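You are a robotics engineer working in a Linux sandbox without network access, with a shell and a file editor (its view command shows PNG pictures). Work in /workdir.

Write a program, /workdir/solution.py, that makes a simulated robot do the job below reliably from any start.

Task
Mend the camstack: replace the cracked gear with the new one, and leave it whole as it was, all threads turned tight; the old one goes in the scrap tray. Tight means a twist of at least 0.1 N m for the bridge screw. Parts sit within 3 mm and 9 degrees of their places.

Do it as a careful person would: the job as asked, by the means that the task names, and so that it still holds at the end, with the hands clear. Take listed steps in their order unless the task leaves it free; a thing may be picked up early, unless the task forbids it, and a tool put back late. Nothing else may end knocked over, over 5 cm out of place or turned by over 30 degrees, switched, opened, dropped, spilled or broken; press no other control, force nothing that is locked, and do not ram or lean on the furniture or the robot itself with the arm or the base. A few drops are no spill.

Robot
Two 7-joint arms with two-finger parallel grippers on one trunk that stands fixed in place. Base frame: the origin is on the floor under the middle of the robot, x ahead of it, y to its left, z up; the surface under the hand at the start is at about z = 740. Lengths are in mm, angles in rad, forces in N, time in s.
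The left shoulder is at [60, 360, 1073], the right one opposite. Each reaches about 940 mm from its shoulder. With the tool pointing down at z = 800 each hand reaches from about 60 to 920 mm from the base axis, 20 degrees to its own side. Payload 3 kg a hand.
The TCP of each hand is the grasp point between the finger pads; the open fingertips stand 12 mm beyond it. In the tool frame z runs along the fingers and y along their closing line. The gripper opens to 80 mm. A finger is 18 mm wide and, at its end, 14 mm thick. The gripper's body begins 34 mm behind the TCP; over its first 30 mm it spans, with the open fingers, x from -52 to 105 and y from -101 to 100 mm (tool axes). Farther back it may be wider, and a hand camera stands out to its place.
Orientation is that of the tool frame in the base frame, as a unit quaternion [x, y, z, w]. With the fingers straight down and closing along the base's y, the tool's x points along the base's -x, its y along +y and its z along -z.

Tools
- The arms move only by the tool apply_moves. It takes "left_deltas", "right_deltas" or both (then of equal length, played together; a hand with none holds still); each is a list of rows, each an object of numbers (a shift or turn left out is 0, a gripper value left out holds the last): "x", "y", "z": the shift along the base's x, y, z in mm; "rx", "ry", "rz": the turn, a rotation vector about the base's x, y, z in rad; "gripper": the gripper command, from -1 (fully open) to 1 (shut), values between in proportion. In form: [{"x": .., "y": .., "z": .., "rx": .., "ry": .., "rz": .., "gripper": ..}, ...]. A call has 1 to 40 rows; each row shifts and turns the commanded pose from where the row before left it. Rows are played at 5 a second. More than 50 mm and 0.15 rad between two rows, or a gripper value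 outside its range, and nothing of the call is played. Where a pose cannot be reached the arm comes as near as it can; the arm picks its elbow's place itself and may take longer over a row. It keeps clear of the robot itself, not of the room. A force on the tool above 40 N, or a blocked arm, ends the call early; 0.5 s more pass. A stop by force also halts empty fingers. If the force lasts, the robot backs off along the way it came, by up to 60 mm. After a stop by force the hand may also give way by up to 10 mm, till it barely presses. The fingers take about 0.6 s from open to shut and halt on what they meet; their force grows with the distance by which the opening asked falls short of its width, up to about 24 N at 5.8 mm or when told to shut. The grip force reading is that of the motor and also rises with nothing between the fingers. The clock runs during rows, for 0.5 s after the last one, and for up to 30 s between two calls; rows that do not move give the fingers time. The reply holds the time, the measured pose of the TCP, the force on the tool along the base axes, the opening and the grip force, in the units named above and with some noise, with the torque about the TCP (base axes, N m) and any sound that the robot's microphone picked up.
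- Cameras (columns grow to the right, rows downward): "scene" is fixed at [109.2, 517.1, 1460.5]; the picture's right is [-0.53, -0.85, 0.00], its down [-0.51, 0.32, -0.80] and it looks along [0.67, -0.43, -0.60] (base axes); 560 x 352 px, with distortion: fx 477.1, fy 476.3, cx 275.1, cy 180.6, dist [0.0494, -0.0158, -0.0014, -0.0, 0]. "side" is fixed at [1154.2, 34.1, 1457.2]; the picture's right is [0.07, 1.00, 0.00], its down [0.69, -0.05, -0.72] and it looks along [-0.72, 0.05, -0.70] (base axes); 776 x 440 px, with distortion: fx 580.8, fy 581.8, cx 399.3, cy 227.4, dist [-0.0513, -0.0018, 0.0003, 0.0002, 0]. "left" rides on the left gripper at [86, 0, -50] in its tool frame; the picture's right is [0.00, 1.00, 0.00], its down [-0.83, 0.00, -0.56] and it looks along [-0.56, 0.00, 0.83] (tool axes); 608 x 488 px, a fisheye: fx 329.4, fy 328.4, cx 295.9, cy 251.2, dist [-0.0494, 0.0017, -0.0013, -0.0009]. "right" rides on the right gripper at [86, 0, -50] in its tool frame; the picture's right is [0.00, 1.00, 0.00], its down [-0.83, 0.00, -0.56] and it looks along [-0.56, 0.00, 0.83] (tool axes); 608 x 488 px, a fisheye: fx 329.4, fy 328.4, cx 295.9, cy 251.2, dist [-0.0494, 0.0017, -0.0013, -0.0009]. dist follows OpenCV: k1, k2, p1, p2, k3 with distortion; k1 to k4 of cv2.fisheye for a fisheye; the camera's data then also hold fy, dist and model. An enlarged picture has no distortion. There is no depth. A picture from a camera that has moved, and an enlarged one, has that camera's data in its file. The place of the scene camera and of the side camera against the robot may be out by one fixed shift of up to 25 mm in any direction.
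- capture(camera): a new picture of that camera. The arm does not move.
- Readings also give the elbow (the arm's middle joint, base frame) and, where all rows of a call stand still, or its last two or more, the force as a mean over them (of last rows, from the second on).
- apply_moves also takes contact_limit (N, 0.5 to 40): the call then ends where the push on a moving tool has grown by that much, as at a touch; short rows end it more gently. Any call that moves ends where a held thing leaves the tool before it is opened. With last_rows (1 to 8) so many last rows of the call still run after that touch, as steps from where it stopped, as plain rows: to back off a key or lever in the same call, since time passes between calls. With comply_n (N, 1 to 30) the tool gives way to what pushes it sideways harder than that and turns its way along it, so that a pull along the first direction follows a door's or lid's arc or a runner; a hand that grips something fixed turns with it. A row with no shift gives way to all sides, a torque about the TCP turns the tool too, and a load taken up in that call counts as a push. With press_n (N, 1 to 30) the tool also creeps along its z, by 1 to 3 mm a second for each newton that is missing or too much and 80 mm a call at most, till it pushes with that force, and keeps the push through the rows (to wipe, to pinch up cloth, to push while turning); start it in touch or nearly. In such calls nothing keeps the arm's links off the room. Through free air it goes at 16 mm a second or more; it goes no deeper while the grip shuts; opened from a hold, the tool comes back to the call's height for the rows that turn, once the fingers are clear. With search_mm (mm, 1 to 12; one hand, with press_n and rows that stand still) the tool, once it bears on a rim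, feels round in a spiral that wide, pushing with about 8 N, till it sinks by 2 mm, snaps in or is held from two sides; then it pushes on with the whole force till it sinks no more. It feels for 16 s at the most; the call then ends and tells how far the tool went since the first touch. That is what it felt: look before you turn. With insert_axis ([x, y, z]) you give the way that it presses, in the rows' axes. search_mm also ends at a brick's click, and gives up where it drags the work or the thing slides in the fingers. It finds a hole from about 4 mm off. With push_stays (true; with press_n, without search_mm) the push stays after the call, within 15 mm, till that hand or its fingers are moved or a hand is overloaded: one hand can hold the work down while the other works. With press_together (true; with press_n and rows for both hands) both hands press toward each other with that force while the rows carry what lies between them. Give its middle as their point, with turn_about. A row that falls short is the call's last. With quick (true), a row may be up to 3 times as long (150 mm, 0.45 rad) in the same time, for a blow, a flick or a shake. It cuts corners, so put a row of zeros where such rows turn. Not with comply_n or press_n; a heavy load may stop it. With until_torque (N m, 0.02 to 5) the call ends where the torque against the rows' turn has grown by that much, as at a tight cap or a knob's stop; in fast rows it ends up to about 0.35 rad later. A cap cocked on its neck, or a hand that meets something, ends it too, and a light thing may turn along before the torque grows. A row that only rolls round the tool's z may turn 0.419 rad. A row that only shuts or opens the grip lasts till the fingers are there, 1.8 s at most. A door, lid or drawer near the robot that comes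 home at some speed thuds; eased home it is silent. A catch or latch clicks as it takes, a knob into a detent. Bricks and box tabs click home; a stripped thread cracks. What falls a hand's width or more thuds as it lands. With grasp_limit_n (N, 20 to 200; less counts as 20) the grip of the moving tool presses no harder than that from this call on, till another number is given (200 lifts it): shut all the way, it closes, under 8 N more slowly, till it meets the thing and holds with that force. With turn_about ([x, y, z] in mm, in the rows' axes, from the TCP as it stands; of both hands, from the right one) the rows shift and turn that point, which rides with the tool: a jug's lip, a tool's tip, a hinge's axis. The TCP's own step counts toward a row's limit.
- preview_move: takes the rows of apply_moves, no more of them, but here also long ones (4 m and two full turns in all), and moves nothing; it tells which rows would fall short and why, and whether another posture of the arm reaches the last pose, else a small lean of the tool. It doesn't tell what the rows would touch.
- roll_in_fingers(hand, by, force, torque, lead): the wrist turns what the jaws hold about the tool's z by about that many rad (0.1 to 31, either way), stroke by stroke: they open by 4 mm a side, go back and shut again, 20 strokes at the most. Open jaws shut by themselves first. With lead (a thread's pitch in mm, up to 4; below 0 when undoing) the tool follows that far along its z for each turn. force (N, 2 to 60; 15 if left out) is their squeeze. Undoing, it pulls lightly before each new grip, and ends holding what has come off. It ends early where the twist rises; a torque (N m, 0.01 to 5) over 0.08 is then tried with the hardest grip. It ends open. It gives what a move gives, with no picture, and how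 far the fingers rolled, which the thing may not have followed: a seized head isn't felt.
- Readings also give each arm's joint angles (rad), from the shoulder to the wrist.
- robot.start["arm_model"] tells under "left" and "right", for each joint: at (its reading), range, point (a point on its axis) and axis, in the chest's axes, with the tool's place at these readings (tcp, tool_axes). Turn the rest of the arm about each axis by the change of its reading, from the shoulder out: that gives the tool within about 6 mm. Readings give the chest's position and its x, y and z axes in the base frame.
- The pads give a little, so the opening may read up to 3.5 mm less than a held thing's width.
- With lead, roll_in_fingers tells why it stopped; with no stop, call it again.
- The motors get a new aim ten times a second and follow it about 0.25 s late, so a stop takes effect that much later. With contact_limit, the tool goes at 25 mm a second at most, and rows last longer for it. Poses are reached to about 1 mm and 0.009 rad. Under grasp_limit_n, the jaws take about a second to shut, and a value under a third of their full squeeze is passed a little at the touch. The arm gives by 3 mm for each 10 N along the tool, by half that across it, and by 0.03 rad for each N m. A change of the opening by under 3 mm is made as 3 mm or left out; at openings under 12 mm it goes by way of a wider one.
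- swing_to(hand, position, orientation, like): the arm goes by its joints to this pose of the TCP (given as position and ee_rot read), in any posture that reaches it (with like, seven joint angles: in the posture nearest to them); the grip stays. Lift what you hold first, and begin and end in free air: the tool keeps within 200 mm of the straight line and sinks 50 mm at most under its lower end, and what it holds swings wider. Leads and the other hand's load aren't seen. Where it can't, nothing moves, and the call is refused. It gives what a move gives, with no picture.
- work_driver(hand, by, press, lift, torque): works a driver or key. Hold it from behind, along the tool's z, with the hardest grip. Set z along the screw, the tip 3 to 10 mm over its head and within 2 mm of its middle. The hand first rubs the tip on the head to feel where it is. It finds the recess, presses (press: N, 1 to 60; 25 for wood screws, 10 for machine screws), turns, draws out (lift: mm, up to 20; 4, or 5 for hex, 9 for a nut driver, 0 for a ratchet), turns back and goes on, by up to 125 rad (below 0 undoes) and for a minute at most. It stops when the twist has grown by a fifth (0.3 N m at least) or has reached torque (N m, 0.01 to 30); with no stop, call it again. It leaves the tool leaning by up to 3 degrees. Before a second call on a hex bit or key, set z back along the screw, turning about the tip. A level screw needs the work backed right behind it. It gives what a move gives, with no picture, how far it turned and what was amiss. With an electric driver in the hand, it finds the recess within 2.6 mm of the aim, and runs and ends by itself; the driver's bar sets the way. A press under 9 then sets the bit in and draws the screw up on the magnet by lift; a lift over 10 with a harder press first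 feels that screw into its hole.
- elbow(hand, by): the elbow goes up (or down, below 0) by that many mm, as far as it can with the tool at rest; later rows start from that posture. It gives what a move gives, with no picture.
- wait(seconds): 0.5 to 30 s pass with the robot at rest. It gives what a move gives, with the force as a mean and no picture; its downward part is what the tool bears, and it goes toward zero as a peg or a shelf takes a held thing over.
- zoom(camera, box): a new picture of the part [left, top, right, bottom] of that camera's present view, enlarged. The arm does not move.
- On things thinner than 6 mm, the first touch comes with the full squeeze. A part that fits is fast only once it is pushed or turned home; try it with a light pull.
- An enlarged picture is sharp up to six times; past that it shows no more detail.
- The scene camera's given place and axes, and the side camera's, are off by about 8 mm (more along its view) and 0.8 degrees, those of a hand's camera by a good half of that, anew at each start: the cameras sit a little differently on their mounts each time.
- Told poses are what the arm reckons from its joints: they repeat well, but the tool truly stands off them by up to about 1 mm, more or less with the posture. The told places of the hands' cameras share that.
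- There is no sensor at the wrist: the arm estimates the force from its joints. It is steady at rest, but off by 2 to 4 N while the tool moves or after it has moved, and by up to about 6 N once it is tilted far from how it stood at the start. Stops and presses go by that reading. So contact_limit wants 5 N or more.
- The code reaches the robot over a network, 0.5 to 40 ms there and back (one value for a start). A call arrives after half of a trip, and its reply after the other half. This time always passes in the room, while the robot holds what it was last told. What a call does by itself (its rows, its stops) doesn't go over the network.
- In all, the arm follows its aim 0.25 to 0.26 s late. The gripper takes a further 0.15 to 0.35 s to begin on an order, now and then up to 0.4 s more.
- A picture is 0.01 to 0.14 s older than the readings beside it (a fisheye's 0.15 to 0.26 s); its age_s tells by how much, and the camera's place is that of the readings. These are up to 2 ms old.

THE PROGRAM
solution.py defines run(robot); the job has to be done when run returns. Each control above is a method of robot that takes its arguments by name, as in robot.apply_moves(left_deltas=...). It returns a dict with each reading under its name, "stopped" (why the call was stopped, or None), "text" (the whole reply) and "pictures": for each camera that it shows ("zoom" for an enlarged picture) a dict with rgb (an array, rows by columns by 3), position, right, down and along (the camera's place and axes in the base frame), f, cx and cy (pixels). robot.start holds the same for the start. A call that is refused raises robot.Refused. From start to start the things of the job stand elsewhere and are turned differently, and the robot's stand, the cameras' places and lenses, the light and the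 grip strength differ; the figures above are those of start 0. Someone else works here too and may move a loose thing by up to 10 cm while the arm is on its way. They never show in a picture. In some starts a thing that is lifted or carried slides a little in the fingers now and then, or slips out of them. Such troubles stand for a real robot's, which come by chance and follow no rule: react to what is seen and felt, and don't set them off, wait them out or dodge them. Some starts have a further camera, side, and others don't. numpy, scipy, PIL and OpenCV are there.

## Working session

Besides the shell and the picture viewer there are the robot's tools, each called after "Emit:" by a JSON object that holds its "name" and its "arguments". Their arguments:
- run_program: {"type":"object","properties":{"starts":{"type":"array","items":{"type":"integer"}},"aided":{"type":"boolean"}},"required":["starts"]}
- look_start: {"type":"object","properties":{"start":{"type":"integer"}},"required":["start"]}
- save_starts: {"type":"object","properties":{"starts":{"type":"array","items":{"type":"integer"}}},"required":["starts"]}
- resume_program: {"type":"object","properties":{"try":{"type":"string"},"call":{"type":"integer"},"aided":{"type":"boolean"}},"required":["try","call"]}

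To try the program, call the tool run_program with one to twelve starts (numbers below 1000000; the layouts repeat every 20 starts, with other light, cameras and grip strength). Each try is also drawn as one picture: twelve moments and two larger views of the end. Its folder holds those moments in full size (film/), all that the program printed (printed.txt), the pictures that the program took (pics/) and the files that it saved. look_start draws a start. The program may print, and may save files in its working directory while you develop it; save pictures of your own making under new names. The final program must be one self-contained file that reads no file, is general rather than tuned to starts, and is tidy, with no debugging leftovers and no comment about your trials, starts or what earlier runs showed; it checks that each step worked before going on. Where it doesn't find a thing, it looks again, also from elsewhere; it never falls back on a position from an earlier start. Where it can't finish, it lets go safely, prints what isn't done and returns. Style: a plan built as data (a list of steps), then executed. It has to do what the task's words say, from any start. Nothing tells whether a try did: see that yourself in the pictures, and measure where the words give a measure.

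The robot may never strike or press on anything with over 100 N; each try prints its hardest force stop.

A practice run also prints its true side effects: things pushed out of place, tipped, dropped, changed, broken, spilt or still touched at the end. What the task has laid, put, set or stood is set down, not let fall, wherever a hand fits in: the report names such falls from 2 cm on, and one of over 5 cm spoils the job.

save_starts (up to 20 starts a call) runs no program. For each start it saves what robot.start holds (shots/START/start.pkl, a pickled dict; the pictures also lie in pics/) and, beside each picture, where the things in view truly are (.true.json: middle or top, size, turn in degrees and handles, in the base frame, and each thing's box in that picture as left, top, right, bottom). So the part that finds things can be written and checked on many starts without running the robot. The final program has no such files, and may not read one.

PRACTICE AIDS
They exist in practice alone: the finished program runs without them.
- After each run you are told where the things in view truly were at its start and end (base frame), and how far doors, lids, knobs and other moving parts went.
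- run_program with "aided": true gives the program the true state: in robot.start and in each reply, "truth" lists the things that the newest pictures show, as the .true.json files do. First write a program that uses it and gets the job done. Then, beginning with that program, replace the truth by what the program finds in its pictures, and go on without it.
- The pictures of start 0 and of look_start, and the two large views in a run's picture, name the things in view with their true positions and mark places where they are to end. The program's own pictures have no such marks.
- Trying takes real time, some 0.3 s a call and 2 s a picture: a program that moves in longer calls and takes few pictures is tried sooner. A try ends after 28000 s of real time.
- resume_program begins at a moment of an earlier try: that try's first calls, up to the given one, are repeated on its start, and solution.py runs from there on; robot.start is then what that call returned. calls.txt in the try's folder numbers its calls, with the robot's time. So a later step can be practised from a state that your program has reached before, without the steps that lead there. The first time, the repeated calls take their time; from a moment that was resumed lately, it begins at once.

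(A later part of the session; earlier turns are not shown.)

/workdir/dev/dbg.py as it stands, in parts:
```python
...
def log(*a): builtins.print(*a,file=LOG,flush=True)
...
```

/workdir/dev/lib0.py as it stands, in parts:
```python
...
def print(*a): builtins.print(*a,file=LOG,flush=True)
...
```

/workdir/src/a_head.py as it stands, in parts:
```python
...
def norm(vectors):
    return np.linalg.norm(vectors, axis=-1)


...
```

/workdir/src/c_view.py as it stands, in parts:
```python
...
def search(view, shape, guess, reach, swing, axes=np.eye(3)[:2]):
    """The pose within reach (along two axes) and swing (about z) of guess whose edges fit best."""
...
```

View /workdir/v/a.png

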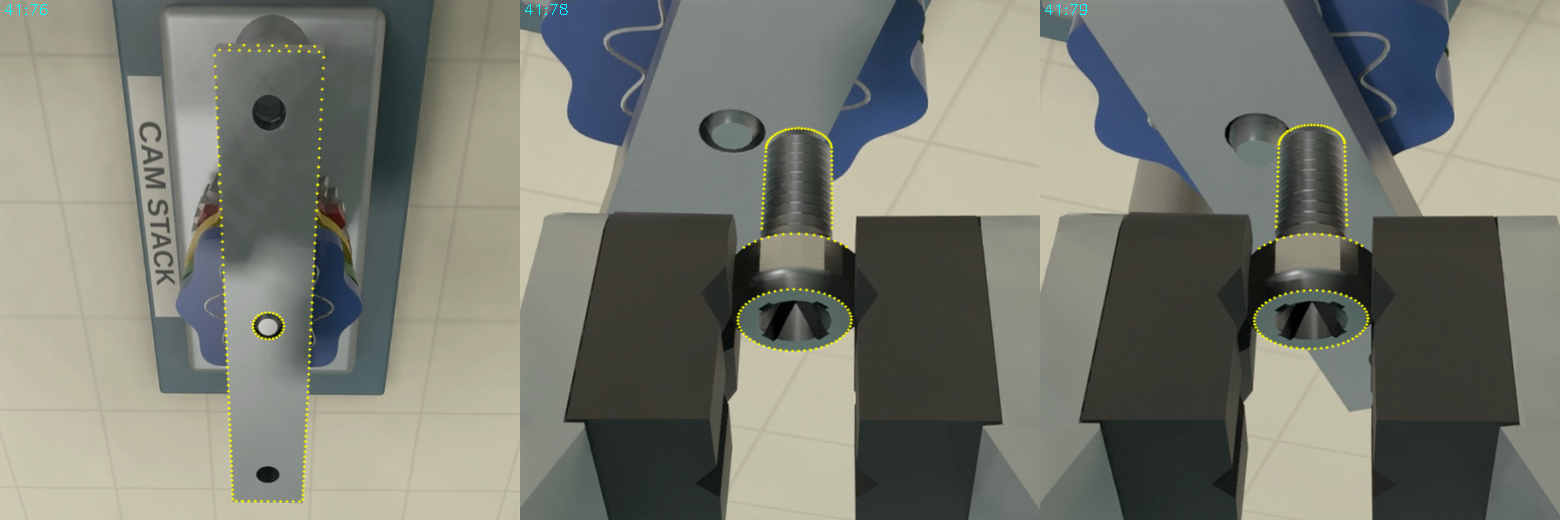

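```bash
cd /workdir && grep -v ' mv ' runs/030_start29/log.txt | sed -n '/take off the bridge/,$p' | cut -c1-170 | head -90
```

```text
== step 10 take off the bridge t 521.1 call 149
   pick left bridge (729.9 50.0 836.9 y-89.6 l0.0)
    v037 l inspect bridge 0.89 OK (730.6 50.6 822.7 y0.5) moved [0.7 0.6 0. ] [0.  0.  0.1] T[730.0, 50.0, 827.0] y-90 t0
   picked w 21.6
    v039 l inspect bridge 0.92 OK (560.1 179.2 778.9 y0.3) moved [-0.3 -0.7 -0.4] [-0.  -0.5 -0.1] T[560.0, 179.0, 783.0] y-90 t0 in tool [-1.1 -0.  15. ]
    v040 l inspect bridge 0.85 OK (560.6 180.1 739.7 y1.0) moved [0.6 0.1 0. ] [0.  0.  0.5] T[560.0, 180.0, 744.0] y-89 t0
== step 11 take off the blue cam t 543.0 call 165
   pick left blue cam (729.9 50.0 824.9 y-89.6 l0.0)
    v041 l inspect blue cam 0.94 OK (729.9 49.8 810.7 y0.1) moved [-0.1 -0.2  0. ] [ 0.   0.  -0.2] T[730.0, 50.0, 816.0] y-90 t0
   picked w 48.3
    v042 l inspect blue cam 0.85 OK (640.9 200.1 780.1 y0.3) moved [0.3 0.2 0.2] [-0.  -0.3  0.1] T[641.0, 200.0, 786.0] y-90 t0 in tool [-0.1  0.3 13.5]
    v043 l inspect blue cam 0.93 OK (640.0 199.2 739.7 y0.2) moved [-0.  -0.8  0. ] [0.  0.  0.1] T[639.0, 200.0, 746.0] y-90 t0
== step 12 take off the green cam t 565.4 call 181
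   pick left green cam (729.9 50.0 813.9 y-89.6 l0.0)
    v044 l inspect green cam 0.90 OK (729.4 49.2 799.7 y0.1) moved [-0.5 -0.8  0. ] [ 0.   0.  -0.3] T[730.0, 50.0, 806.0] y-90 t0
   picked w 48.9
    v045 l inspect green cam 0.85 OK (480.1 160.3 779.4 y0.3) moved [0.  0.9 0.1] [-0.1 -0.   0.2] T[480.0, 160.0, 785.0] y-90 t0 in tool [ 1.4  0.1 14.3]
    v046 l inspect green cam 0.86 OK (481.1 158.9 739.7 y0.0) moved [ 1.1 -1.1  0. ] [ 0.   0.  -0.1] T[481.0, 160.0, 746.0] y-90 t0
== step 13 take off the yellow cam t 587.4 call 197
   pick left yellow cam (729.9 50.0 802.9 y-89.6 l0.0)
    v047 l inspect yellow cam 0.89 OK (729.8 49.7 788.7 y0.2) moved [-0.1 -0.4  0. ] [ 0.   0.  -0.1] T[730.0, 50.0, 795.0] y-90 t0
   picked w 48.9
    v048 l inspect yellow cam 0.85 OK (620.9 300.3 779.6 y0.2) moved [0.3 0.5 0.2] [ 0.  -0.1  0.2] T[621.0, 301.0, 785.0] y-90 t0 in tool [ 0.2  0.  14. ]
    v049 l inspect yellow cam 0.96 OK (619.7 299.1 739.7 y0.3) moved [-0.3 -0.9  0. ] [0. 0. 0.] T[620.0, 300.0, 746.0] y-90 t0
== step 14 take off the red cam t 611.9 call 213
   pick left red cam (722.9 50.0 794.7 y-179.6 l40.0)
    v050 l inspect red cam 0.85 OK (729.1 50.2 777.7 y0.3) moved [-0.8  0.2  0. ] [ 0.  0. -0.] T[730.0, 50.0, 784.0] y-90 t0
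   picked w 48.6
    v051 l inspect red cam 0.86 OK (600.9 60.3 779.7 y23.0) moved [0.8 0.  0.1] [-0.4 -0.1 -0.1] T[601.0, 60.0, 785.0] y-67 t0 in tool [-4.9  0.1 17.2]
    v052 l inspect red cam 0.89 OK (600.1 58.9 739.7 y23.7) moved [ 0.1 -1.1  0. ] [0.  0.  0.5] T[600.0, 59.0, 746.0] y-66 t0
== step 15 take off the cracked gear t 638.5 call 230
   pick left cracked gear (722.9 50.0 776.2 y-179.6 l40.0)
    v053 l inspect cracked gear 0.83 OK (729.2 50.7 763.7 y-0.0) moved [-0.8  0.6  0. ] [ 0.   0.  -0.4] T[730.0, 50.0, 771.0] y-90 t0
   picked w 50.7
    v054 l inspect cracked gear 0.82 OK (520.8 20.1 780.7 y22.8) moved [0.6 0.1 0.7] [-0.1 -0.1 -0.2] T[521.0, 20.0, 787.0] y-67 t0 in tool [-1.8 -0.  14.4]
    v055 l inspect cracked gear 0.84 OK (521.1 19.0 739.7 y23.0) moved [ 1.1 -1.   0. ] [0.  0.  0.1] T[522.0, 20.0, 747.0] y-67 t0
== step 16 put on the new gear t 662.4 call 247
   pick left new gear (606.4 -86.1 759.2 y-91.7 l0.0)
    v056 l inspect new gear 0.83 OK (604.4 -88.4 739.7 y-31.8) moved [-2.  -2.2  0. ] [ 0.   0.  -0.1] T[604.0, -88.0, 747.0] y-32 t0
   picked w 50.4
    v057 l inspect new gear 0.63 OK g0/15(0.63) (729.3 50.4 840.5 y0.3) moved [-0.8  0.4  0.6] [-0.  0.  0.] T[730.0, 50.0, 847.0] y0 t0 in tool [ 1.3  0.1 19.4]
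  #261 apply_moves {'press_n': 8, 'search_mm': 3} t 691.3 (730.5 49.4 797.5 y-59.7 l0.3) w 50.1 | stopped in row 10 (left hand): it sank and bears again, or is held from 
    v058 l inspect new gear 0.73 OK (729.9 50.2 763.7 y0.8) moved [-0.1  0.1  0. ] [0.  0.  0.4] T[730.0, 50.0, 771.0] y1 t0
== step 17 put on the red cam t 695.4 call 265
   pick left red cam (600.1 58.9 753.9 y23.7 l0.0)
    v059 l inspect red cam 0.85 OK (600.2 60.1 739.7 y23.6) moved [0.1 1.1 0. ] [ 0.   0.  -0.1] T[600.0, 59.0, 746.0] y-66 t0
   picked w 48.9
    v060 l inspect red cam 0.75 OK (599.6 60.1 780.2 y24.1) moved [ 0.  -0.2  0.3] [0.3 0.  0.5] T[600.0, 60.0, 786.0] y-66 t0 in tool [ 0.4  0.2 13.8]
    v061 l inspect red cam 0.84 OK (600.7 60.5 739.7 y23.6) moved [0.7 0.5 0. ] [ 0.  0. -0.] T[600.0, 60.0, 746.0] y-67 t0
!! FAILED put on the red cam : the red cam cannot be taken as it has to be t 714.4
   pick left red cam (600.7 60.5 753.9 y23.6 l0.0)
    v062 l inspect red cam 0.84 OK (600.6 60.4 739.7 y23.6) moved [-0.1 -0.1  0. ] [ 0.  0. -0.] T[600.0, 60.0, 746.0] y-67 t0
   picked w 48.9
    v063 l inspect red cam 0.76 OK (599.9 60.0 780.0 y23.7) moved [-0.3 -0.2  0.1] [0.1 0.1 0.1] T[600.0, 60.0, 786.0] y-67 t0 in tool [ 0.3  0.1 13.7]
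    v064 l inspect red cam 0.84 OK (599.6 60.6 739.7 y23.2) moved [-0.4  0.6  0. ] [ 0.   0.  -0.4] T[600.0, 60.0, 746.0] y-67 t0
!! FAILED put on the red cam : the red cam cannot be taken as it has to be t 731.6
   pick left red cam (599.6 60.6 753.9 y23.2 l0.0)
    v065 l inspect red cam 0.84 OK (599.4 60.6 739.7 y23.1) moved [-0.2 -0.   0. ] [ 0.   0.  -0.1] T[600.0, 60.0, 746.0] y-67 t0
   picked w 48.9
    v066 l inspect red cam 0.73 OK (599.9 60.3 780.3 y23.1) moved [-0.1 -0.2  0. ] [ 0.3  0.1 -0. ] T[600.0, 60.0, 786.0] y-67 t0 in tool [-0.2  0.1 14. ]
    v067 l inspect red cam 0.84 OK (600.7 60.6 739.7 y23.4) moved [0.7 0.6 0. ] [0.  0.  0.3] T[600.0, 60.0, 746.0] y-67 t0
!! FAILED put on the red cam : the red cam cannot be taken as it has to be t 749.1
   pick left red cam (600.7 60.6 753.9 y23.4 l0.0)
    v068 l inspect red cam 0.84 OK (600.5 61.1 739.7 y23.5) moved [-0.2  0.5  0. ] [0.  0.  0.1] T[600.0, 60.0, 746.0] y-67 t0
   picked w 48.9
    v069 l inspect red cam 0.73 OK (599.4 59.9 779.9 y23.6) moved [-0.4  0.   0.1] [0.2 0.1 0.1] T[600.0, 60.0, 785.0] y-67 t0 in tool [ 0.3  0.1 14.3]
    v070 l inspect red cam 0.85 OK (600.3 60.5 739.7 y23.5) moved [0.3 0.5 0. ] [0. 0. 0.] T[600.0, 60.0, 746.0] y-67 t0
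!! FAILED put on the red cam : the red cam cannot be taken as it has to be t 766.1
   pick left red cam (600.3 60.5 753.9 y23.5 l0.0)
    v071 l inspect red cam 0.84 OK (600.4 60.4 739.7 y23.5) moved [ 0.1 -0.1  0. ] [ 0.  0. -0.] T[600.0, 60.0, 746.0] y-67 t0
   picked w 48.9
    v072 l inspect red cam 0.73 OK (600.0 60.6 780.1 y23.6) moved [-0.4 -0.   0.3] [0.2 0.  0.1] T[600.0, 60.0, 785.0] y-67 t0 in tool [ 0.3  0.1 14.3]
    v073 l inspect red cam 0.84 OK (600.5 60.6 739.7 y23.5) moved [0.5 0.6 0. ] [0. 0. 0.] T[601.0, 60.0, 746.0] y-67 t0
!! FAILED put on the red cam : the red cam cannot be taken as it has to be t 783.1
   pick left red cam (600.5 60.6 753.9 y23.5 l0.0)
    v074 l inspect red cam 0.84 OK (600.5 60.4 739.7 y23.5) moved [ 0.1 -0.1  0. ] [ 0.  0. -0.] T[601.0, 60.0, 746.0] y-67 t0
   picked w 48.9
    v075 l inspect red cam 0.74 OK (599.9 60.3 780.2 y23.5) moved [-0.3 -0.1  0.1] [0.2 0.1 0. ] T[600.0, 60.0, 786.0] y-67 t0 in tool [ 0.3  0.1 13.9]
    v076 l inspect red cam 0.84 OK (600.9 60.7 739.7 y23.5) moved [0.9 0.7 0. ] [0. 0. 0.] T[601.0, 60.0, 746.0] y-67 t0
!! FAILED put on the red cam : the red cam cannot be taken as it has to be t 800.2
== step -1 pass the screwdriver back t 800.2 call 338
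== step -1 lay down what the hands hold t 800.2 call 338
    v078 r inspect screwdriver 0.75 OK (657.6 -342.3 793.7 y43.7) moved [-2.5 -1.7  0.3] [ 0.8 -0.9 -0.4] T[660.0, -341.0, 796.0] y44 t10 in tool [23.   0.5  1.9]
    v080 r inspect screwdriver 0.83 OK (659.4 -338.3 753.2 y43.3) moved [-0.6  1.7  0. ] [-0.  -0.  -0.8] T[661.0, -336.0, 755.0] y44 t0
== step 31 move the hands clear t 814.8 call 348
```

```bash
cd /workdir && for s in 20 42 43 48 55; do echo "=== $s"; grep -B5 -A6 'FAILED.*\(left the fingers\|left the tool\)' runs/030_start$s/log.txt | cut -c1-215; done
```

```text
=== 20
      #495 l mv (559.0 -15.9 1103.1 y-75.6 l0.8) err [-0.7  0.2  0.1] 0.2 w 54.4 F [1.2, 0.7, 0.0] q [ 0.3  0.2  0.4  1.7 -0.1  1.2 -0.6] 
      #496 r mv (587.4 -95.2 950.0 y-70.0 l90.0) err [ 0.  -0.1  0.2] 0.1 w 5.1 F [1.7, -1.9, 0.7] q [-0.2  0.7  0.3  1.9  1.2  1.6  0.7] 
      #497 l mv (480.0 400.0 1060.0 y-39.5 l0.0) err [ 0.   0.4 -0.1] 0.6 w 54.4 F [-0.2, -0.6, -0.9] q [-0.1 -0.4  0.   2.5  0.   1.  -0.8] 
      #498 r mv (822.2 -122.6 937.2 y103.4 l7.2) err [0.  0.5 0.2] 0.2 w 5.1 F [-0.8, -0.2, -0.6] q [ 0.3  0.9  0.1  1.  -0.2  1.1 -1.4] 
      #499 r mv (822.2 -122.6 796.4 y103.4 l7.2) err [-0.2  0.5  0.4] 0.5 w 0.0 F [0.0, -1.5, -0.4] q [ 0.3  1.1  0.1  1.  -0.2  0.9 -1.4] STOP stopped in row 5 (right hand): the held thing left the tool; the comman
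!! FAILED put the screwdriver back : the screwdriver has left the fingers t 1406.0
      #500 r mv (822.0 -122.1 869.3 y103.0 l7.1) err [-0.1  0.  -0.1] 0.1 w 0.0 F [-0.6, -1.0, 0.1] q [ 0.3  1.   0.1  1.  -0.2  1.  -1.4] 
      #501 r mv (480.0 -400.0 1060.0 y39.6 l0.0) err [-0.4 -0.2 -1. ] 0.2 w 0.0 F [0.3, -0.9, 0.0] q [-0.  -0.4 -0.1  2.5 -0.   1.  -0.8] 
      #502 l mv (590.0 230.0 1090.0 y0.0 l0.0) err [ 0.  -0.1 -0.1] 0.4 w 79.9 F [1.5, 1.9, -0.2] q [-0.  -0.   0.3  2.   0.   1.1  0.2] 
    v096 l inspect screwdriver 0.85 OK (804.0 -99.8 753.6 y99.0) moved [4.  5.2 0.1] [ 0.1 -0.3 -3.8] 
   pick right screwdriver (800.8 -79.9 754.1 y99.0 l4.0)
      #505 l mv (480.0 400.0 1060.0 y-39.5 l0.0) err [-0.4  0.7  0.3] 0.2 w 79.9 F [-0.9, 0.7, -0.5] q [-0.1 -0.4  0.   2.5  0.   1.  -0.8] 
--
    v098 r inspect screwdriver 0.74 OK (803.4 -99.2 753.6 y99.2) moved [-0.6  0.6  0.1] [-0.   0.   0.2] T[799.0, -98.0, 753.0] y102 t79
      #509 r mv (799.7 -76.2 799.0 y99.2 l4.0) err [-0.6 -0.3  0.6] 0.2 w 24.1 F [0.0, -1.3, 1.8] q [ 0.3  1.2  0.1  0.8 -0.2  1.1 -1.3] 
      #510 r mv (800.2 -79.3 754.1 y99.2 l4.0) err [ 0.3 -0.2 -0.7] 0.2 w 24.1 F [-0.8, -1.2, 1.6] q [ 0.3  1.4  0.1  0.7 -0.2  1.1 -1.3] 
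   picked w 4.8
      #512 r mv (800.4 -79.4 870.9 y98.8 l3.8) err [ 0.   0.2 -0.4] 0.2 w 0.0 F [-0.3, -1.4, -0.2] q [ 0.3  1.1  0.2  0.8 -0.2  1.2 -1.3] STOP stopped in row 4 (right hand): the held thing left the tool; the command
!! FAILED put the screwdriver back : the screwdriver has left the fingers t 1427.8
      #513 r mv (730.4 -79.2 870.5 y98.8 l3.8) err [0.4 0.1 0.7] 0.2 w 0.0 F [0.5, -1.5, 0.1] q [ 0.3  0.8  0.2  1.4 -0.2  1.  -1.2] 
      #514 r mv (410.0 -400.0 1060.0 y39.6 l0.0) err [-1.3 -0.7 -0.1] 0.1 w 0.0 F [1.2, -1.1, 0.2] q [-0.1 -0.6 -0.   2.7 -0.   1.1 -0.8] 
      #515 r mv (480.0 -400.0 1060.0 y39.6 l0.0) err [-0.6  0.4  0. ] 0.1 w 0.0 F [0.6, -1.8, 0.4] q [-0.  -0.4 -0.   2.5 -0.   1.  -0.8] 
      #516 l mv (590.0 230.0 1090.0 y0.0 l0.0) err [ 0.2 -0.2 -0.4] 0.2 w 79.9 F [0.2, 0.5, -1.5] q [-0.  -0.   0.3  2.   0.   1.1  0.2] 
    v100 l inspect screwdriver 0.90 OK (832.1 -62.3 753.5 y139.0) moved [ 2.1  2.7 -0. ] [ 0.1 -0.1 -1.5] 
   pick right screwdriver (870.8 -100.4 766.1 y139.8 l21.4)
=== 42
      #28 r mv (784.3 -208.0 799.6 y119.3 l4.0) err [-0.3  0.2  0. ] 0.4 w 24.5 F [-1.1, -0.2, 1.5] q [ 0.2  0.9 -0.   1.3 -0.1  0.8 -1.8] 
      #29 r mv (785.8 -210.7 754.7 y119.3 l4.0) err [0.7 0.4 0.1] 0.4 w 24.5 F [-0.3, 1.0, 1.2] q [ 0.2  1.  -0.   1.3 -0.   0.8 -1.8] 
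   picked w 5.0
      #31 r mv (786.1 -211.1 938.1 y119.6 l3.6) err [-0.7  0.3  0.5] 0.0 w 5.0 F [-0.5, -0.1, 0.0] q [ 0.2  0.7 -0.   1.3 -0.1  1.1 -1.8] 
      #32 r mv (560.0 -20.0 950.0 y-70.0 l90.0) err [ 166.8 -141.3   -9.1] 147.8 w 0.0 F [0.4, -1.0, -0.5] q [ 0.2  0.6  0.   1.5  0.4  1.1 -1.2] STOP stopped in row 10 (right hand): the held thing left the tool; th
!! FAILED loosen the left screw : the screwdriver has left the fingers t 45.9
      #33 r mv (586.8 -161.3 940.9 y70.5 l20.6) err [-0.3  0.   0.3] 0.1 w 0.0 F [1.0, -0.1, 1.0] q [ 0.2  0.2  0.1  2.1  0.5  0.9 -1.3] 
        joint 4 margin 0.19 [-0.1  -0.88 -0.04  2.85 -0.03  1.18 -0.8 ]
      #34 r mv (340.0 -400.0 1060.0 y39.6 l0.0) err [ 0.   0.5 -0.4] 0.3 w 0.0 F [-0.4, 1.0, 0.4] q [-0.1 -0.9 -0.   2.8 -0.   1.2 -0.8] 
      #35 r mv (480.0 -400.0 1060.0 y39.6 l0.0) err [ 0.6  0.1 -0.2] 0.2 w 0.0 F [-2.2, -0.6, 1.8] q [-0.1 -0.4 -0.   2.5 -0.   1.  -0.8] 
      #36 l mv (590.0 230.0 1090.0 y0.0 l0.0) err [ 0.5 -0.9 -0.4] 0.3 w 79.9 F [0.2, -1.3, 2.3] q [ 0.1 -0.   0.2  2.   0.   1.1  0.2] 
    v019 l inspect screwdriver 0.84 OK (734.2 -122.6 754.1 y96.0) moved [ 4.2  2.4 -0. ] [-0.  0.  0.] 
=== 43
    feel 4.70
== step 24 run in the left screw t 906.5 call 402
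      #403 l mv (681.0 -1.2 867.2 y-75.2 l0.1) err [ 0.   0.2 -0.4] 0.0 w 0.0 F [0.7, -0.4, -1.2] q [ 0.3  0.8  0.3  1.5 -0.3  0.9 -0.6] 
      #404 l mv (680.4 102.9 867.2 y-67.5 l0.0) err [0.1 0.2 0.4] 0.4 w 0.0 F [2.1, -1.6, -0.6] q [ 0.1  0.6  0.3  1.7 -0.3  0.8 -0.6] 
      #405 l mv (680.4 102.9 861.2 y-67.5 l0.0) err [ 0.3  0.  -0.6] 0.4 w 0.0 F [0.4, -0.8, -0.3] q [ 0.1  0.7  0.3  1.7 -0.3  0.8 -0.6] STOP stopped in row 2 (right hand): the held thing left the tool; the command
!! FAILED run in the left screw : the left hand did not get to its aim (stopped in row 2 (right hand): the held thing left the tool; the commanded pose is now the measured one) t 909.9
      #406 l mv (680.4 102.9 861.2 y-67.5 l0.0) err [-0.1  0.1 -0.6] 0.2 w 0.0 F [0.2, -0.7, -0.1] q [ 0.1  0.7  0.3  1.7 -0.3  0.8 -0.6] 
      #407 l mv (680.3 103.0 838.6 y-67.6 l0.2) err [-0.1 -0.3 13.1] 0.1 w 0.0 F [0.5, -0.4, 1.1] q [ 0.1  0.7  0.3  1.7 -0.3  0.8 -0.6] touch
      #408 l mv (680.2 102.7 859.7 y-67.7 l0.2) err [-0.1  0.2  0. ] 0.0 w 0.0 F [0.5, -0.3, -0.8] q [ 0.1  0.7  0.3  1.7 -0.3  0.8 -0.6] 
    feel 4.50
      #409 l mv (680.4 102.9 854.7 y-67.5 l0.0) err [ 0.8 -0.1  0.4] 0.2 w 20.0 F [0.7, -0.3, 0.5] q [ 0.1  0.7  0.3  1.7 -0.3  0.8 -0.6] 
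      #410 l mv (680.4 102.9 846.7 y-67.5 l0.0) err [-0.4 -0.1 -0.9] 0.2 w 20.0 F [0.9, -1.2, 1.3] q [ 0.1  0.7  0.3  1.7 -0.3  0.8 -0.6] 
--
    feel 0.20
== step 26 tighten the left screw t 1255.4 call 453
      #454 l mv (680.7 -1.1 867.2 y-75.2 l0.1) err [ 0.   0.1 -0.4] 0.1 w 0.0 F [1.1, -1.3, 1.5] q [ 0.3  0.8  0.3  1.5 -0.2  0.9 -0.7] 
      #455 l mv (480.0 400.0 1060.0 y-39.6 l0.0) err [0.1 0.8 0.5] 0.4 w 0.0 F [0.7, -1.8, 0.3] q [-0.1 -0.4  0.   2.5  0.   1.  -0.8] 
      #456 r mv (560.0 -20.0 950.0 y-70.0 l90.0) err [0.3 0.5 0. ] 0.1 w 0.0 F [-2.4, -2.1, -2.4] q [0.  0.6 0.3 1.9 1.4 1.5 0.6] 
!! FAILED tighten the left screw : the screwdriver has left the fingers t 1265.2
      #457 r mv (420.3 -19.5 950.0 y-69.9 l90.0) err [ 0.   0.1 -0.4] 0.2 w 0.0 F [-1.5, -2.2, -1.2] q [0.  0.4 0.3 2.4 1.5 1.5 0.4] 
        joint 4 margin 0.19 [-0.23 -0.88  0.08  2.84  0.07  1.19 -0.89]
      #458 r mv (340.0 -400.0 1060.0 y39.5 l0.0) err [-0.3  0.   0.1] 0.2 w 0.0 F [0.3, 0.9, -1.4] q [-0.2 -0.9  0.1  2.8  0.1  1.2 -0.9] 
      #459 r mv (480.0 -400.0 1060.0 y39.5 l0.0) err [ 0.7  0.3 -0.8] 0.2 w 0.0 F [1.6, 0.4, -2.2] q [-0.2 -0.4  0.1  2.5  0.1  1.  -0.8] 
      #460 l mv (590.0 230.0 1090.0 y0.0 l0.0) err [ 0.6 -0.5  0. ] 0.1 w 80.0 F [-0.5, -0.9, 0.1] q [-0.  -0.   0.3  2.   0.   1.1  0.2] 
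      #462 l mv (480.0 400.0 1060.0 y-39.6 l0.0) err [-0.4  0.1 -0.5] 0.3 w 80.0 F [1.6, -0.9, -0.7] q [-0.1 -0.4  0.   2.5  0.   1.  -0.8] 
=== 48
      #345 l mv (621.5 239.6 799.4 y-43.9 l0.0) err [-0.  -0.2 -0.2] 0.3 w 38.1 F [-1.1, 0.0, 0.3] q [ 0.   0.5  0.2  2.1 -0.2  0.5 -0.4] 
      #346 l mv (621.5 239.6 754.4 y-43.9 l0.0) err [ 0.2 -0.2  0.4] 0.3 w 38.1 F [-0.4, -1.5, 0.3] q [ 0.1  0.6  0.1  2.1 -0.2  0.4 -0.4] 
   picked w 21.4
      #348 l mv (621.7 239.4 869.7 y-44.2 l0.3) err [-0.4  0.2  0.1] 0.0 w 21.4 F [-1.1, -1.5, -1.9] q [ 0.   0.4  0.2  2.1 -0.1  0.6 -0.5] 
      #349 l mv (780.0 98.8 869.7 y-90.1 l0.3) err [-43.6  38.5   0.1] 12.7 w 0.0 F [-1.1, -0.5, -0.8] q [ 0.1  0.8  0.3  1.5 -0.2  0.9 -0.9] STOP stopped in row 5 (left hand): the held thing left the tool; the comm
!! FAILED put on the bridge : the bridge has left the fingers t 827.1
      #350 l mv (780.0 99.1 938.2 y-64.9 l0.0) err [ 0.8  1.3 -0.9] 0.3 w 80.0 F [-1.0, -0.1, -0.3] q [ 0.2  0.9  0.2  1.1 -0.2  1.2 -0.7] 
    v075 l inspect bridge 0.25 NO g0/3(0.25) (780.6 102.7 823.2 y0.6) moved [0.6 3.5 0. ] [0.  0.  0.5] T[694.0, 173.0, 744.0] y-73 t0
      #352 l mv (590.0 230.0 1090.0 y0.0 l0.0) err [-0.6 -1.5  1.3] 0.5 w 80.0 F [-0.5, -0.3, -1.3] q [ 0.1 -0.   0.1  2.  -0.   1.1  0.2] 
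    v077 l inspect bridge 0.88 OK (696.4 173.4 740.2 y17.1) moved [ 1.4 -1.6  0. ] [0.  0.  4.3] T[694.0, 173.0, 744.0] y-73 t0
   pick left bridge (688.2 200.2 754.4 y-72.9 l0.0)
      #355 l mv (688.2 200.2 868.0 y-72.9 l0.0) err [ 0.1  0.5 -0.3] 0.3 w 43.1 F [-0.6, -1.1, -0.4] q [ 0.   0.6  0.2  1.8 -0.2  0.8 -0.9] 
--
      #561 r mv (539.2 18.9 804.7 y90.2 l0.0) err [-0.1 -1.2 -0.2] 0.4 w 64.2 F [-1.8, 1.1, 0.3] q [ 0.7  0.6 -0.   2.  -0.   0.6 -0.9] 
      #562 r mv (539.2 18.9 759.7 y90.2 l0.0) err [-0.   0.3  0.2] 0.4 w 64.2 F [-1.6, 1.5, 0.8] q [ 0.7  0.7 -0.   1.9 -0.   0.5 -0.9] 
   picked w 50.5
      #564 r mv (539.2 19.3 874.6 y90.4 l0.3) err [-0.2 -0.3  0.1] 0.0 w 50.5 F [-0.3, -0.9, 0.0] q [ 0.7  0.5 -0.   2.   0.   0.7 -0.9] 
      #565 r mv (795.5 -101.9 874.6 y23.6 l0.3) err [-153.9   73.7    0.3] 39.9 w 0.0 F [-2.1, 0.3, -0.9] q [ 0.6  0.6 -0.1  1.7  0.1  0.8 -0.6] STOP stopped in row 4 (right hand): the held thing left the tool; the 
!! FAILED put the cracked gear in the scrap tray : the cracked gear has left the fingers t 1466.4
      #566 r mv (480.0 -400.0 1060.0 y39.6 l0.0) err [-0.3 -0.4  0.3] 0.2 w 0.0 F [-1.7, 0.6, -2.0] q [ 0.3 -0.4 -0.4  2.5 -0.2  1.  -0.6] 
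      #567 l mv (590.0 230.0 1090.0 y0.0 l0.0) err [ 0.1 -0.1  0. ] 0.0 w 80.0 F [-0.5, 0.1, 0.5] q [-0.  -0.   0.3  2.   0.   1.1  0.2] 
    v113 l inspect scrap tray 0.88 OK (795.3 -98.5 740.2 y68.5) moved [5.3 6.5 0. ] [0.  0.  0.1] 
    v114 l inspect cracked gear 0.10 NO (803.8 402.5 740.2 y-57.1) moved [ 13.8 -12.5   0. ] [  0.    0.  -30.4] T[614.0, -17.0, 747.0] y-104 t0
    v115 l inspect cracked gear 0.10 NO (738.4 406.8 740.2 y1.3) moved [-11.6  -8.2   0. ] [ 0.   0.  27.9] T[614.0, -17.0, 747.0] y-104 t0
    v116 l inspect cracked gear 0.81 OK (615.7 -15.3 740.2 y-14.8) moved [0.7 4.7 0. ] [ 0.   0.  11.9] T[614.0, -17.0, 747.0] y-104 t0
=== 55
      #216 l mv (730.1 98.5 802.9 y-90.1 l0.0) err [0.1 0.5 0.3] 0.4 w 61.9 F [-0.5, 0.2, 0.3] q [ 0.1  0.9  0.3  1.4 -0.3  0.8 -1. ] 
   picked w 48.9
      #218 l mv (730.2 99.0 857.2 y-90.3 l0.4) err [-0.1 -0.7 -0.2] 0.0 w 48.9 F [-0.2, -0.5, -0.5] q [ 0.1  0.8  0.3  1.5 -0.3  0.9 -1. ] 
      #219 l mv (730.1 98.3 869.2 y-90.3 l0.4) err [ 0.   0.8 -0.2] 0.0 w 48.9 F [2.1, 0.2, 1.3] q [ 0.1  0.8  0.3  1.5 -0.3  0.9 -1.1] 
      #220 l mv (719.9 320.5 869.2 y-67.4 l0.4) err [ 0.3 -6.6 -0. ] 0.9 w 0.0 F [1.3, -1.2, -0.3] q [-0.2  0.6  0.2  1.8 -0.2  0.8 -1. ] STOP stopped in row 5 (left hand): the held thing left the tool; the commande
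!! FAILED take off the yellow cam : the yellow cam has left the fingers t 626.1
      #221 l mv (590.0 230.0 1090.0 y0.0 l0.0) err [-0.5 -0.3  0.2] 0.3 w 80.1 F [0.2, 0.5, 0.1] q [ 0.  -0.   0.2  2.   0.   1.1  0.2] 
    v051 l inspect yellow cam 0.79 OK (712.9 276.1 739.7 y23.9) moved [-2.1  1.1  0. ] [0. 0. 2.] T[714.0, 276.0, 746.0] y114 t180
== step 14 take off the red cam t 628.6 call 223
   pick left red cam (723.0 99.8 794.7 y-179.9 l40.0)
      #224 l mv (665.1 99.7 888.8 y-179.9 l40.0) err [ 0.4  1.4 -1. ] 0.5 w 60.1 F [-1.4, 0.9, 0.8] q [ 0.3  0.5  0.   2.  -1.6  0.2 -1.3] 
      #225 l mv (665.1 99.7 863.6 y-179.9 l40.0) err [-0.6  0.4  0.1] 0.4 w 60.1 F [-1.6, -0.4, 1.9] q [ 0.3  0.5  0.   2.  -1.7  0.2 -1.2] 
--
      #261 l mv (500.6 79.6 804.2 y-74.1 l0.0) err [-0.7 -0.3  0.2] 0.4 w 63.7 F [0.2, -0.4, 1.0] q [ 0.3  0.4  0.3  2.3 -0.3  0.4 -0.5] 
      #262 l mv (500.6 79.6 759.2 y-74.1 l0.0) err [0.4 0.1 0.1] 0.4 w 63.7 F [0.0, 0.3, 0.5] q [ 0.3  0.6  0.2  2.3 -0.3  0.4 -0.5] 
   picked w 50.7
      #264 l mv (501.0 79.6 874.3 y-73.9 l0.3) err [ 0.1  0.  -0. ] 0.0 w 50.7 F [1.1, -0.7, -0.3] q [ 0.2  0.3  0.3  2.3 -0.2  0.6 -0.6] 
      #265 l mv (730.2 99.5 874.3 y-119.7 l0.3) err [ 0.   0.8 -0.5] 0.4 w 40.8 F [-0.4, -1.2, -0.7] q [ 0.1  0.8  0.4  1.5 -0.3  1.  -1.6] STOP stopped in row 7 (left hand): the held thing left the tool; the comman
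!! FAILED put on the new gear : the left hand did not get to its aim (stopped in row 7 (left hand): the held thing left the tool; the commanded pose is now the measured one) t 702.2
      #266 l mv (730.2 99.5 859.3 y-119.7 l0.3) err [-0.2 -0.1  0.1] 0.4 w 0.0 F [0.3, 0.7, -0.4] q [ 0.1  0.8  0.4  1.5 -0.3  0.9 -1.5] 
!! FAILED put on the new gear : the new gear has left the fingers t 703.1
      #267 l mv (730.0 99.4 867.1 y-120.0 l0.5) err [ 0.  -0.1  0.7] 0.3 w 79.8 F [0.4, 0.8, 0.4] q [ 0.1  0.8  0.4  1.5 -0.3  0.9 -1.5] 
      #268 l mv (590.0 99.4 867.1 y-120.0 l0.5) err [-0.1  0.  -0.4] 0.4 w 79.8 F [-1.1, -1.1, 0.9] q [ 0.   0.5  0.4  2.1 -0.3  0.7 -1.4] 
      #269 l mv (590.0 99.8 878.7 y-66.2 l0.0) err [-0.1  0.3 -0.2] 0.3 w 79.8 F [1.3, -0.4, -0.6] q [ 0.2  0.4  0.3  2.1 -0.2  0.7 -0.6] 
      #270 l mv (730.0 99.8 878.7 y-66.2 l0.0) err [-0.5  0.3 -0.5] 0.4 w 79.8 F [0.1, -0.3, -0.4] q [ 0.2  0.8  0.2  1.5 -0.2  0.9 -0.7] 
    v059 l inspect new gear 0.07 NO g1/3(0.05) (730.6 97.4 821.7 y10.3) moved [ 0.6 -2.4 58. ] [ 0.   0.  10.2] T[575.0, 82.0, 761.0] y-71 t36
      #272 l mv (590.0 230.0 1090.0 y0.0 l0.0) err [ 0.6 -0.4  0.1] 0.3 w 79.8 F [0.4, 0.4, 0.2] q [ 0.1 -0.   0.1  2.   0.   1.1  0.2] 
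```

```bash
cd /workdir && python3 - <<'E'
import re,glob
import numpy as np
for d in sorted(glob.glob('runs/029_start*')+glob.glob('runs/030_start*')):
    out=[]
    for l in open(d+'/log.txt'):
        m=re.search(r'(\w) inspect ([a-z ]+) \d.*moved \[([^\]]*)\] \[([^\]]*)\].*in tool \[([^\]]*)\]',l)
        if m:
            mv=np.array(m[3].split(),float); rot=np.array(m[4].split(),float)
            if np.linalg.norm(mv)>(2 if m[2] not in('screwdriver','bit') else 5) or np.linalg.norm(rot)>(4 if m[2]!='bit' else 99): out.append(f'{m[2]} {mv} {rot} {m[5]}')
        if 'FAILED' in l and 'left the' in l: out.append(l.strip()[:90])
    print(d[5:],*out,sep='\n     ')
E
```

```text
029_start22
     yellow cam [ 0.1 -0.3  0.9] [-0.3 -0.2  5.5] -0.5  0.2 13.9
     held screw [-0.3 -0.2  0.1] [-1.7  4.6 -0. ] -0.2 -1.  22.9
     held screw [-0.1  0.4  0.1] [-2.1  4.5  0. ]  0.2 -1.  22.5
     held screw [-0.   0.1  0.1] [-2.1  4.4  0. ]  0.4 -1.  22.3
     held screw [-0.1  0.1  0.1] [-1.2  5.  -0. ]  0.5 -1.1 22.5
     held screw [-0.8 -0.6  0.1] [-1.3  4.8 -0. ] -0.7 -1.  23.6
     held screw [-0.1  0.2  0.2] [-1.4  4.8 -0. ] -0.5 -1.  23.3
029_start24
     yellow cam [ 0.4 -1.   0.5] [-0.2  0.1  7.6] -0.9  0.2 13.5
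029_start25
     left screw [ 4.2 -0.6 -3. ] [ -0.2   0.9 -11.4] -3.6  2.2 26.5
029_start27
     !! FAILED take off the bridge : the bridge has left the fingers t 546.4
029_start28
     yellow cam [ 0. -0. -0.] [ 0.2 -0.1  4.8]  0.1  0.2 14.2
     bridge [ 1.   2.1 -1.5] [-0.5 -6.3 -0.1]  2.   0.8 16. 
029_start30
     cracked gear [-0.9 -1.6  1. ] [-0.1 -0.7 -0.4]  2.2  0.2 18.6
029_start31
     held screw [ 2.4 -1.8 -0. ] [-0.7 -1.3  0. ] -1.3  0.3 26.5
     new gear [-0.4  0.9 -1.8] [-0.1  0.1  3.6]  1.3  0.2 21.1
029_start32
     bridge [ 0.  -1.  -3.4] [-0.1  0.3  0.3] -2.  -0.  17.5
029_start33
029_start35
     new gear [ 1.2 -0.9  1.4] [-0.2 -0.2 -0. ] -6.   0.  14.5
029_start36
     new gear [ 1.8 -0.1  1. ] [-0.5 -0.1 -0. ] -2.2 -0.  15.2
     yellow cam [-0.2  0.7  0. ] [-0.1 -0.3  6.3]  1.3  0.  14.6
     red cam [ 0.5 -0.6  0. ] [ 0.  -0.3  4.6] -0.8 -0.  14.8
029_start38
     cracked gear [1.2 1.4 1.1] [ 0.  -0.3 -0. ]  2.1  0.  19. 
030_start20
     !! FAILED put the screwdriver back : the screwdriver has left the fingers t 1406.0
     !! FAILED put the screwdriver back : the screwdriver has left the fingers t 1427.8
030_start29
     held screw [-0.4  0.7 -0. ] [-2.6 -3.2 -0. ]  0.8  0.2 23.5
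030_start40
     held screw [ 1.7 -1.4 -0. ] [-0.7 -1.5  0. ] -1.3  0.2 25.5
     cracked gear [-1.2 -1.7  1.7] [ 0.5 -0.1  0.1]  2.2 -0.2 17.6
030_start41
     left screw [-0.1  0.3  0.2] [0.5 1.7 8.1]  0.3 -0.4 23.5
030_start42
     !! FAILED loosen the left screw : the screwdriver has left the fingers t 45.9
     held screw [ 1.7 -1.5  0. ] [-1.5 -1.6  0. ] -2.3  0.1 23.5
     yellow cam [ 0.3  0.7 -0.2] [-0.2  0.1  5. ]  0.7  0.1 14.4
     new gear [ 0.   0.2 -0.1] [0.  0.1 4.2]  0.5  0.2 20.2
     screwdriver [-0.4  1.   2. ] [-3.9 -1.2  0. ] 22.   0.   3.1
030_start43
     held screw [ 2.1 -1.8 -0. ] [-1.1 -1.5 -0. ] -0.9  0.2 26.2
     green cam [-0.3 -0.3 -0. ] [ 0.2 -0.1  7.2]  0.2  0.1 14.3
     !! FAILED run in the left screw : the left hand did not get to its aim (stopped in row 2 (
     !! FAILED tighten the left screw : the screwdriver has left the fingers t 1265.2
030_start45
030_start46
     held screw [-0.1  0.6  0.1] [-3.2 -3.5  0. ]  0.5  0.3 23.4
030_start47
     green cam [-0.3 -0.2  0. ] [-0.2  0.2  9.3]  0.5  0.1 14.1
     cracked gear [-1.2 -0.2 -1.9] [0.6 0.9 0.3]  1.5  0.4 20.3
030_start48
     !! FAILED put on the bridge : the bridge has left the fingers t 827.1
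     !! FAILED put the cracked gear in the scrap tray : the cracked gear has left the fingers t
     cracked gear [ 0.7 -0.2 -2.2] [-0.5 -0.   0. ]  0.7  0.4 22. 
030_start49
     held screw [ 2.3 -2.1 -0. ] [-0.9 -1.4  0. ] -1.6  0.3 26.5
     held screw [-0.8 -0.8  0. ] [-0.9  4.1  0. ]  0.1 -0.9 23.3
     held screw [-0.2  0.6  0. ] [-1.3  3.8  0. ]  0.8 -0.8 22.7
030_start55
     new gear [1.5 0.4 0.6] [-0.2 -0.2  4.4] -5.8  0.1 15.4
     !! FAILED take off the yellow cam : the yellow cam has left the fingers t 626.1
     !! FAILED put on the new gear : the left hand did not get to its aim (stopped in row 7 (le
     !! FAILED put on the new gear : the new gear has left the fingers t 703.1
     screwdriver [ 0.1 -2.  -1.4] [4.  0.  0.4] 21.9 -0.1  3.6
```

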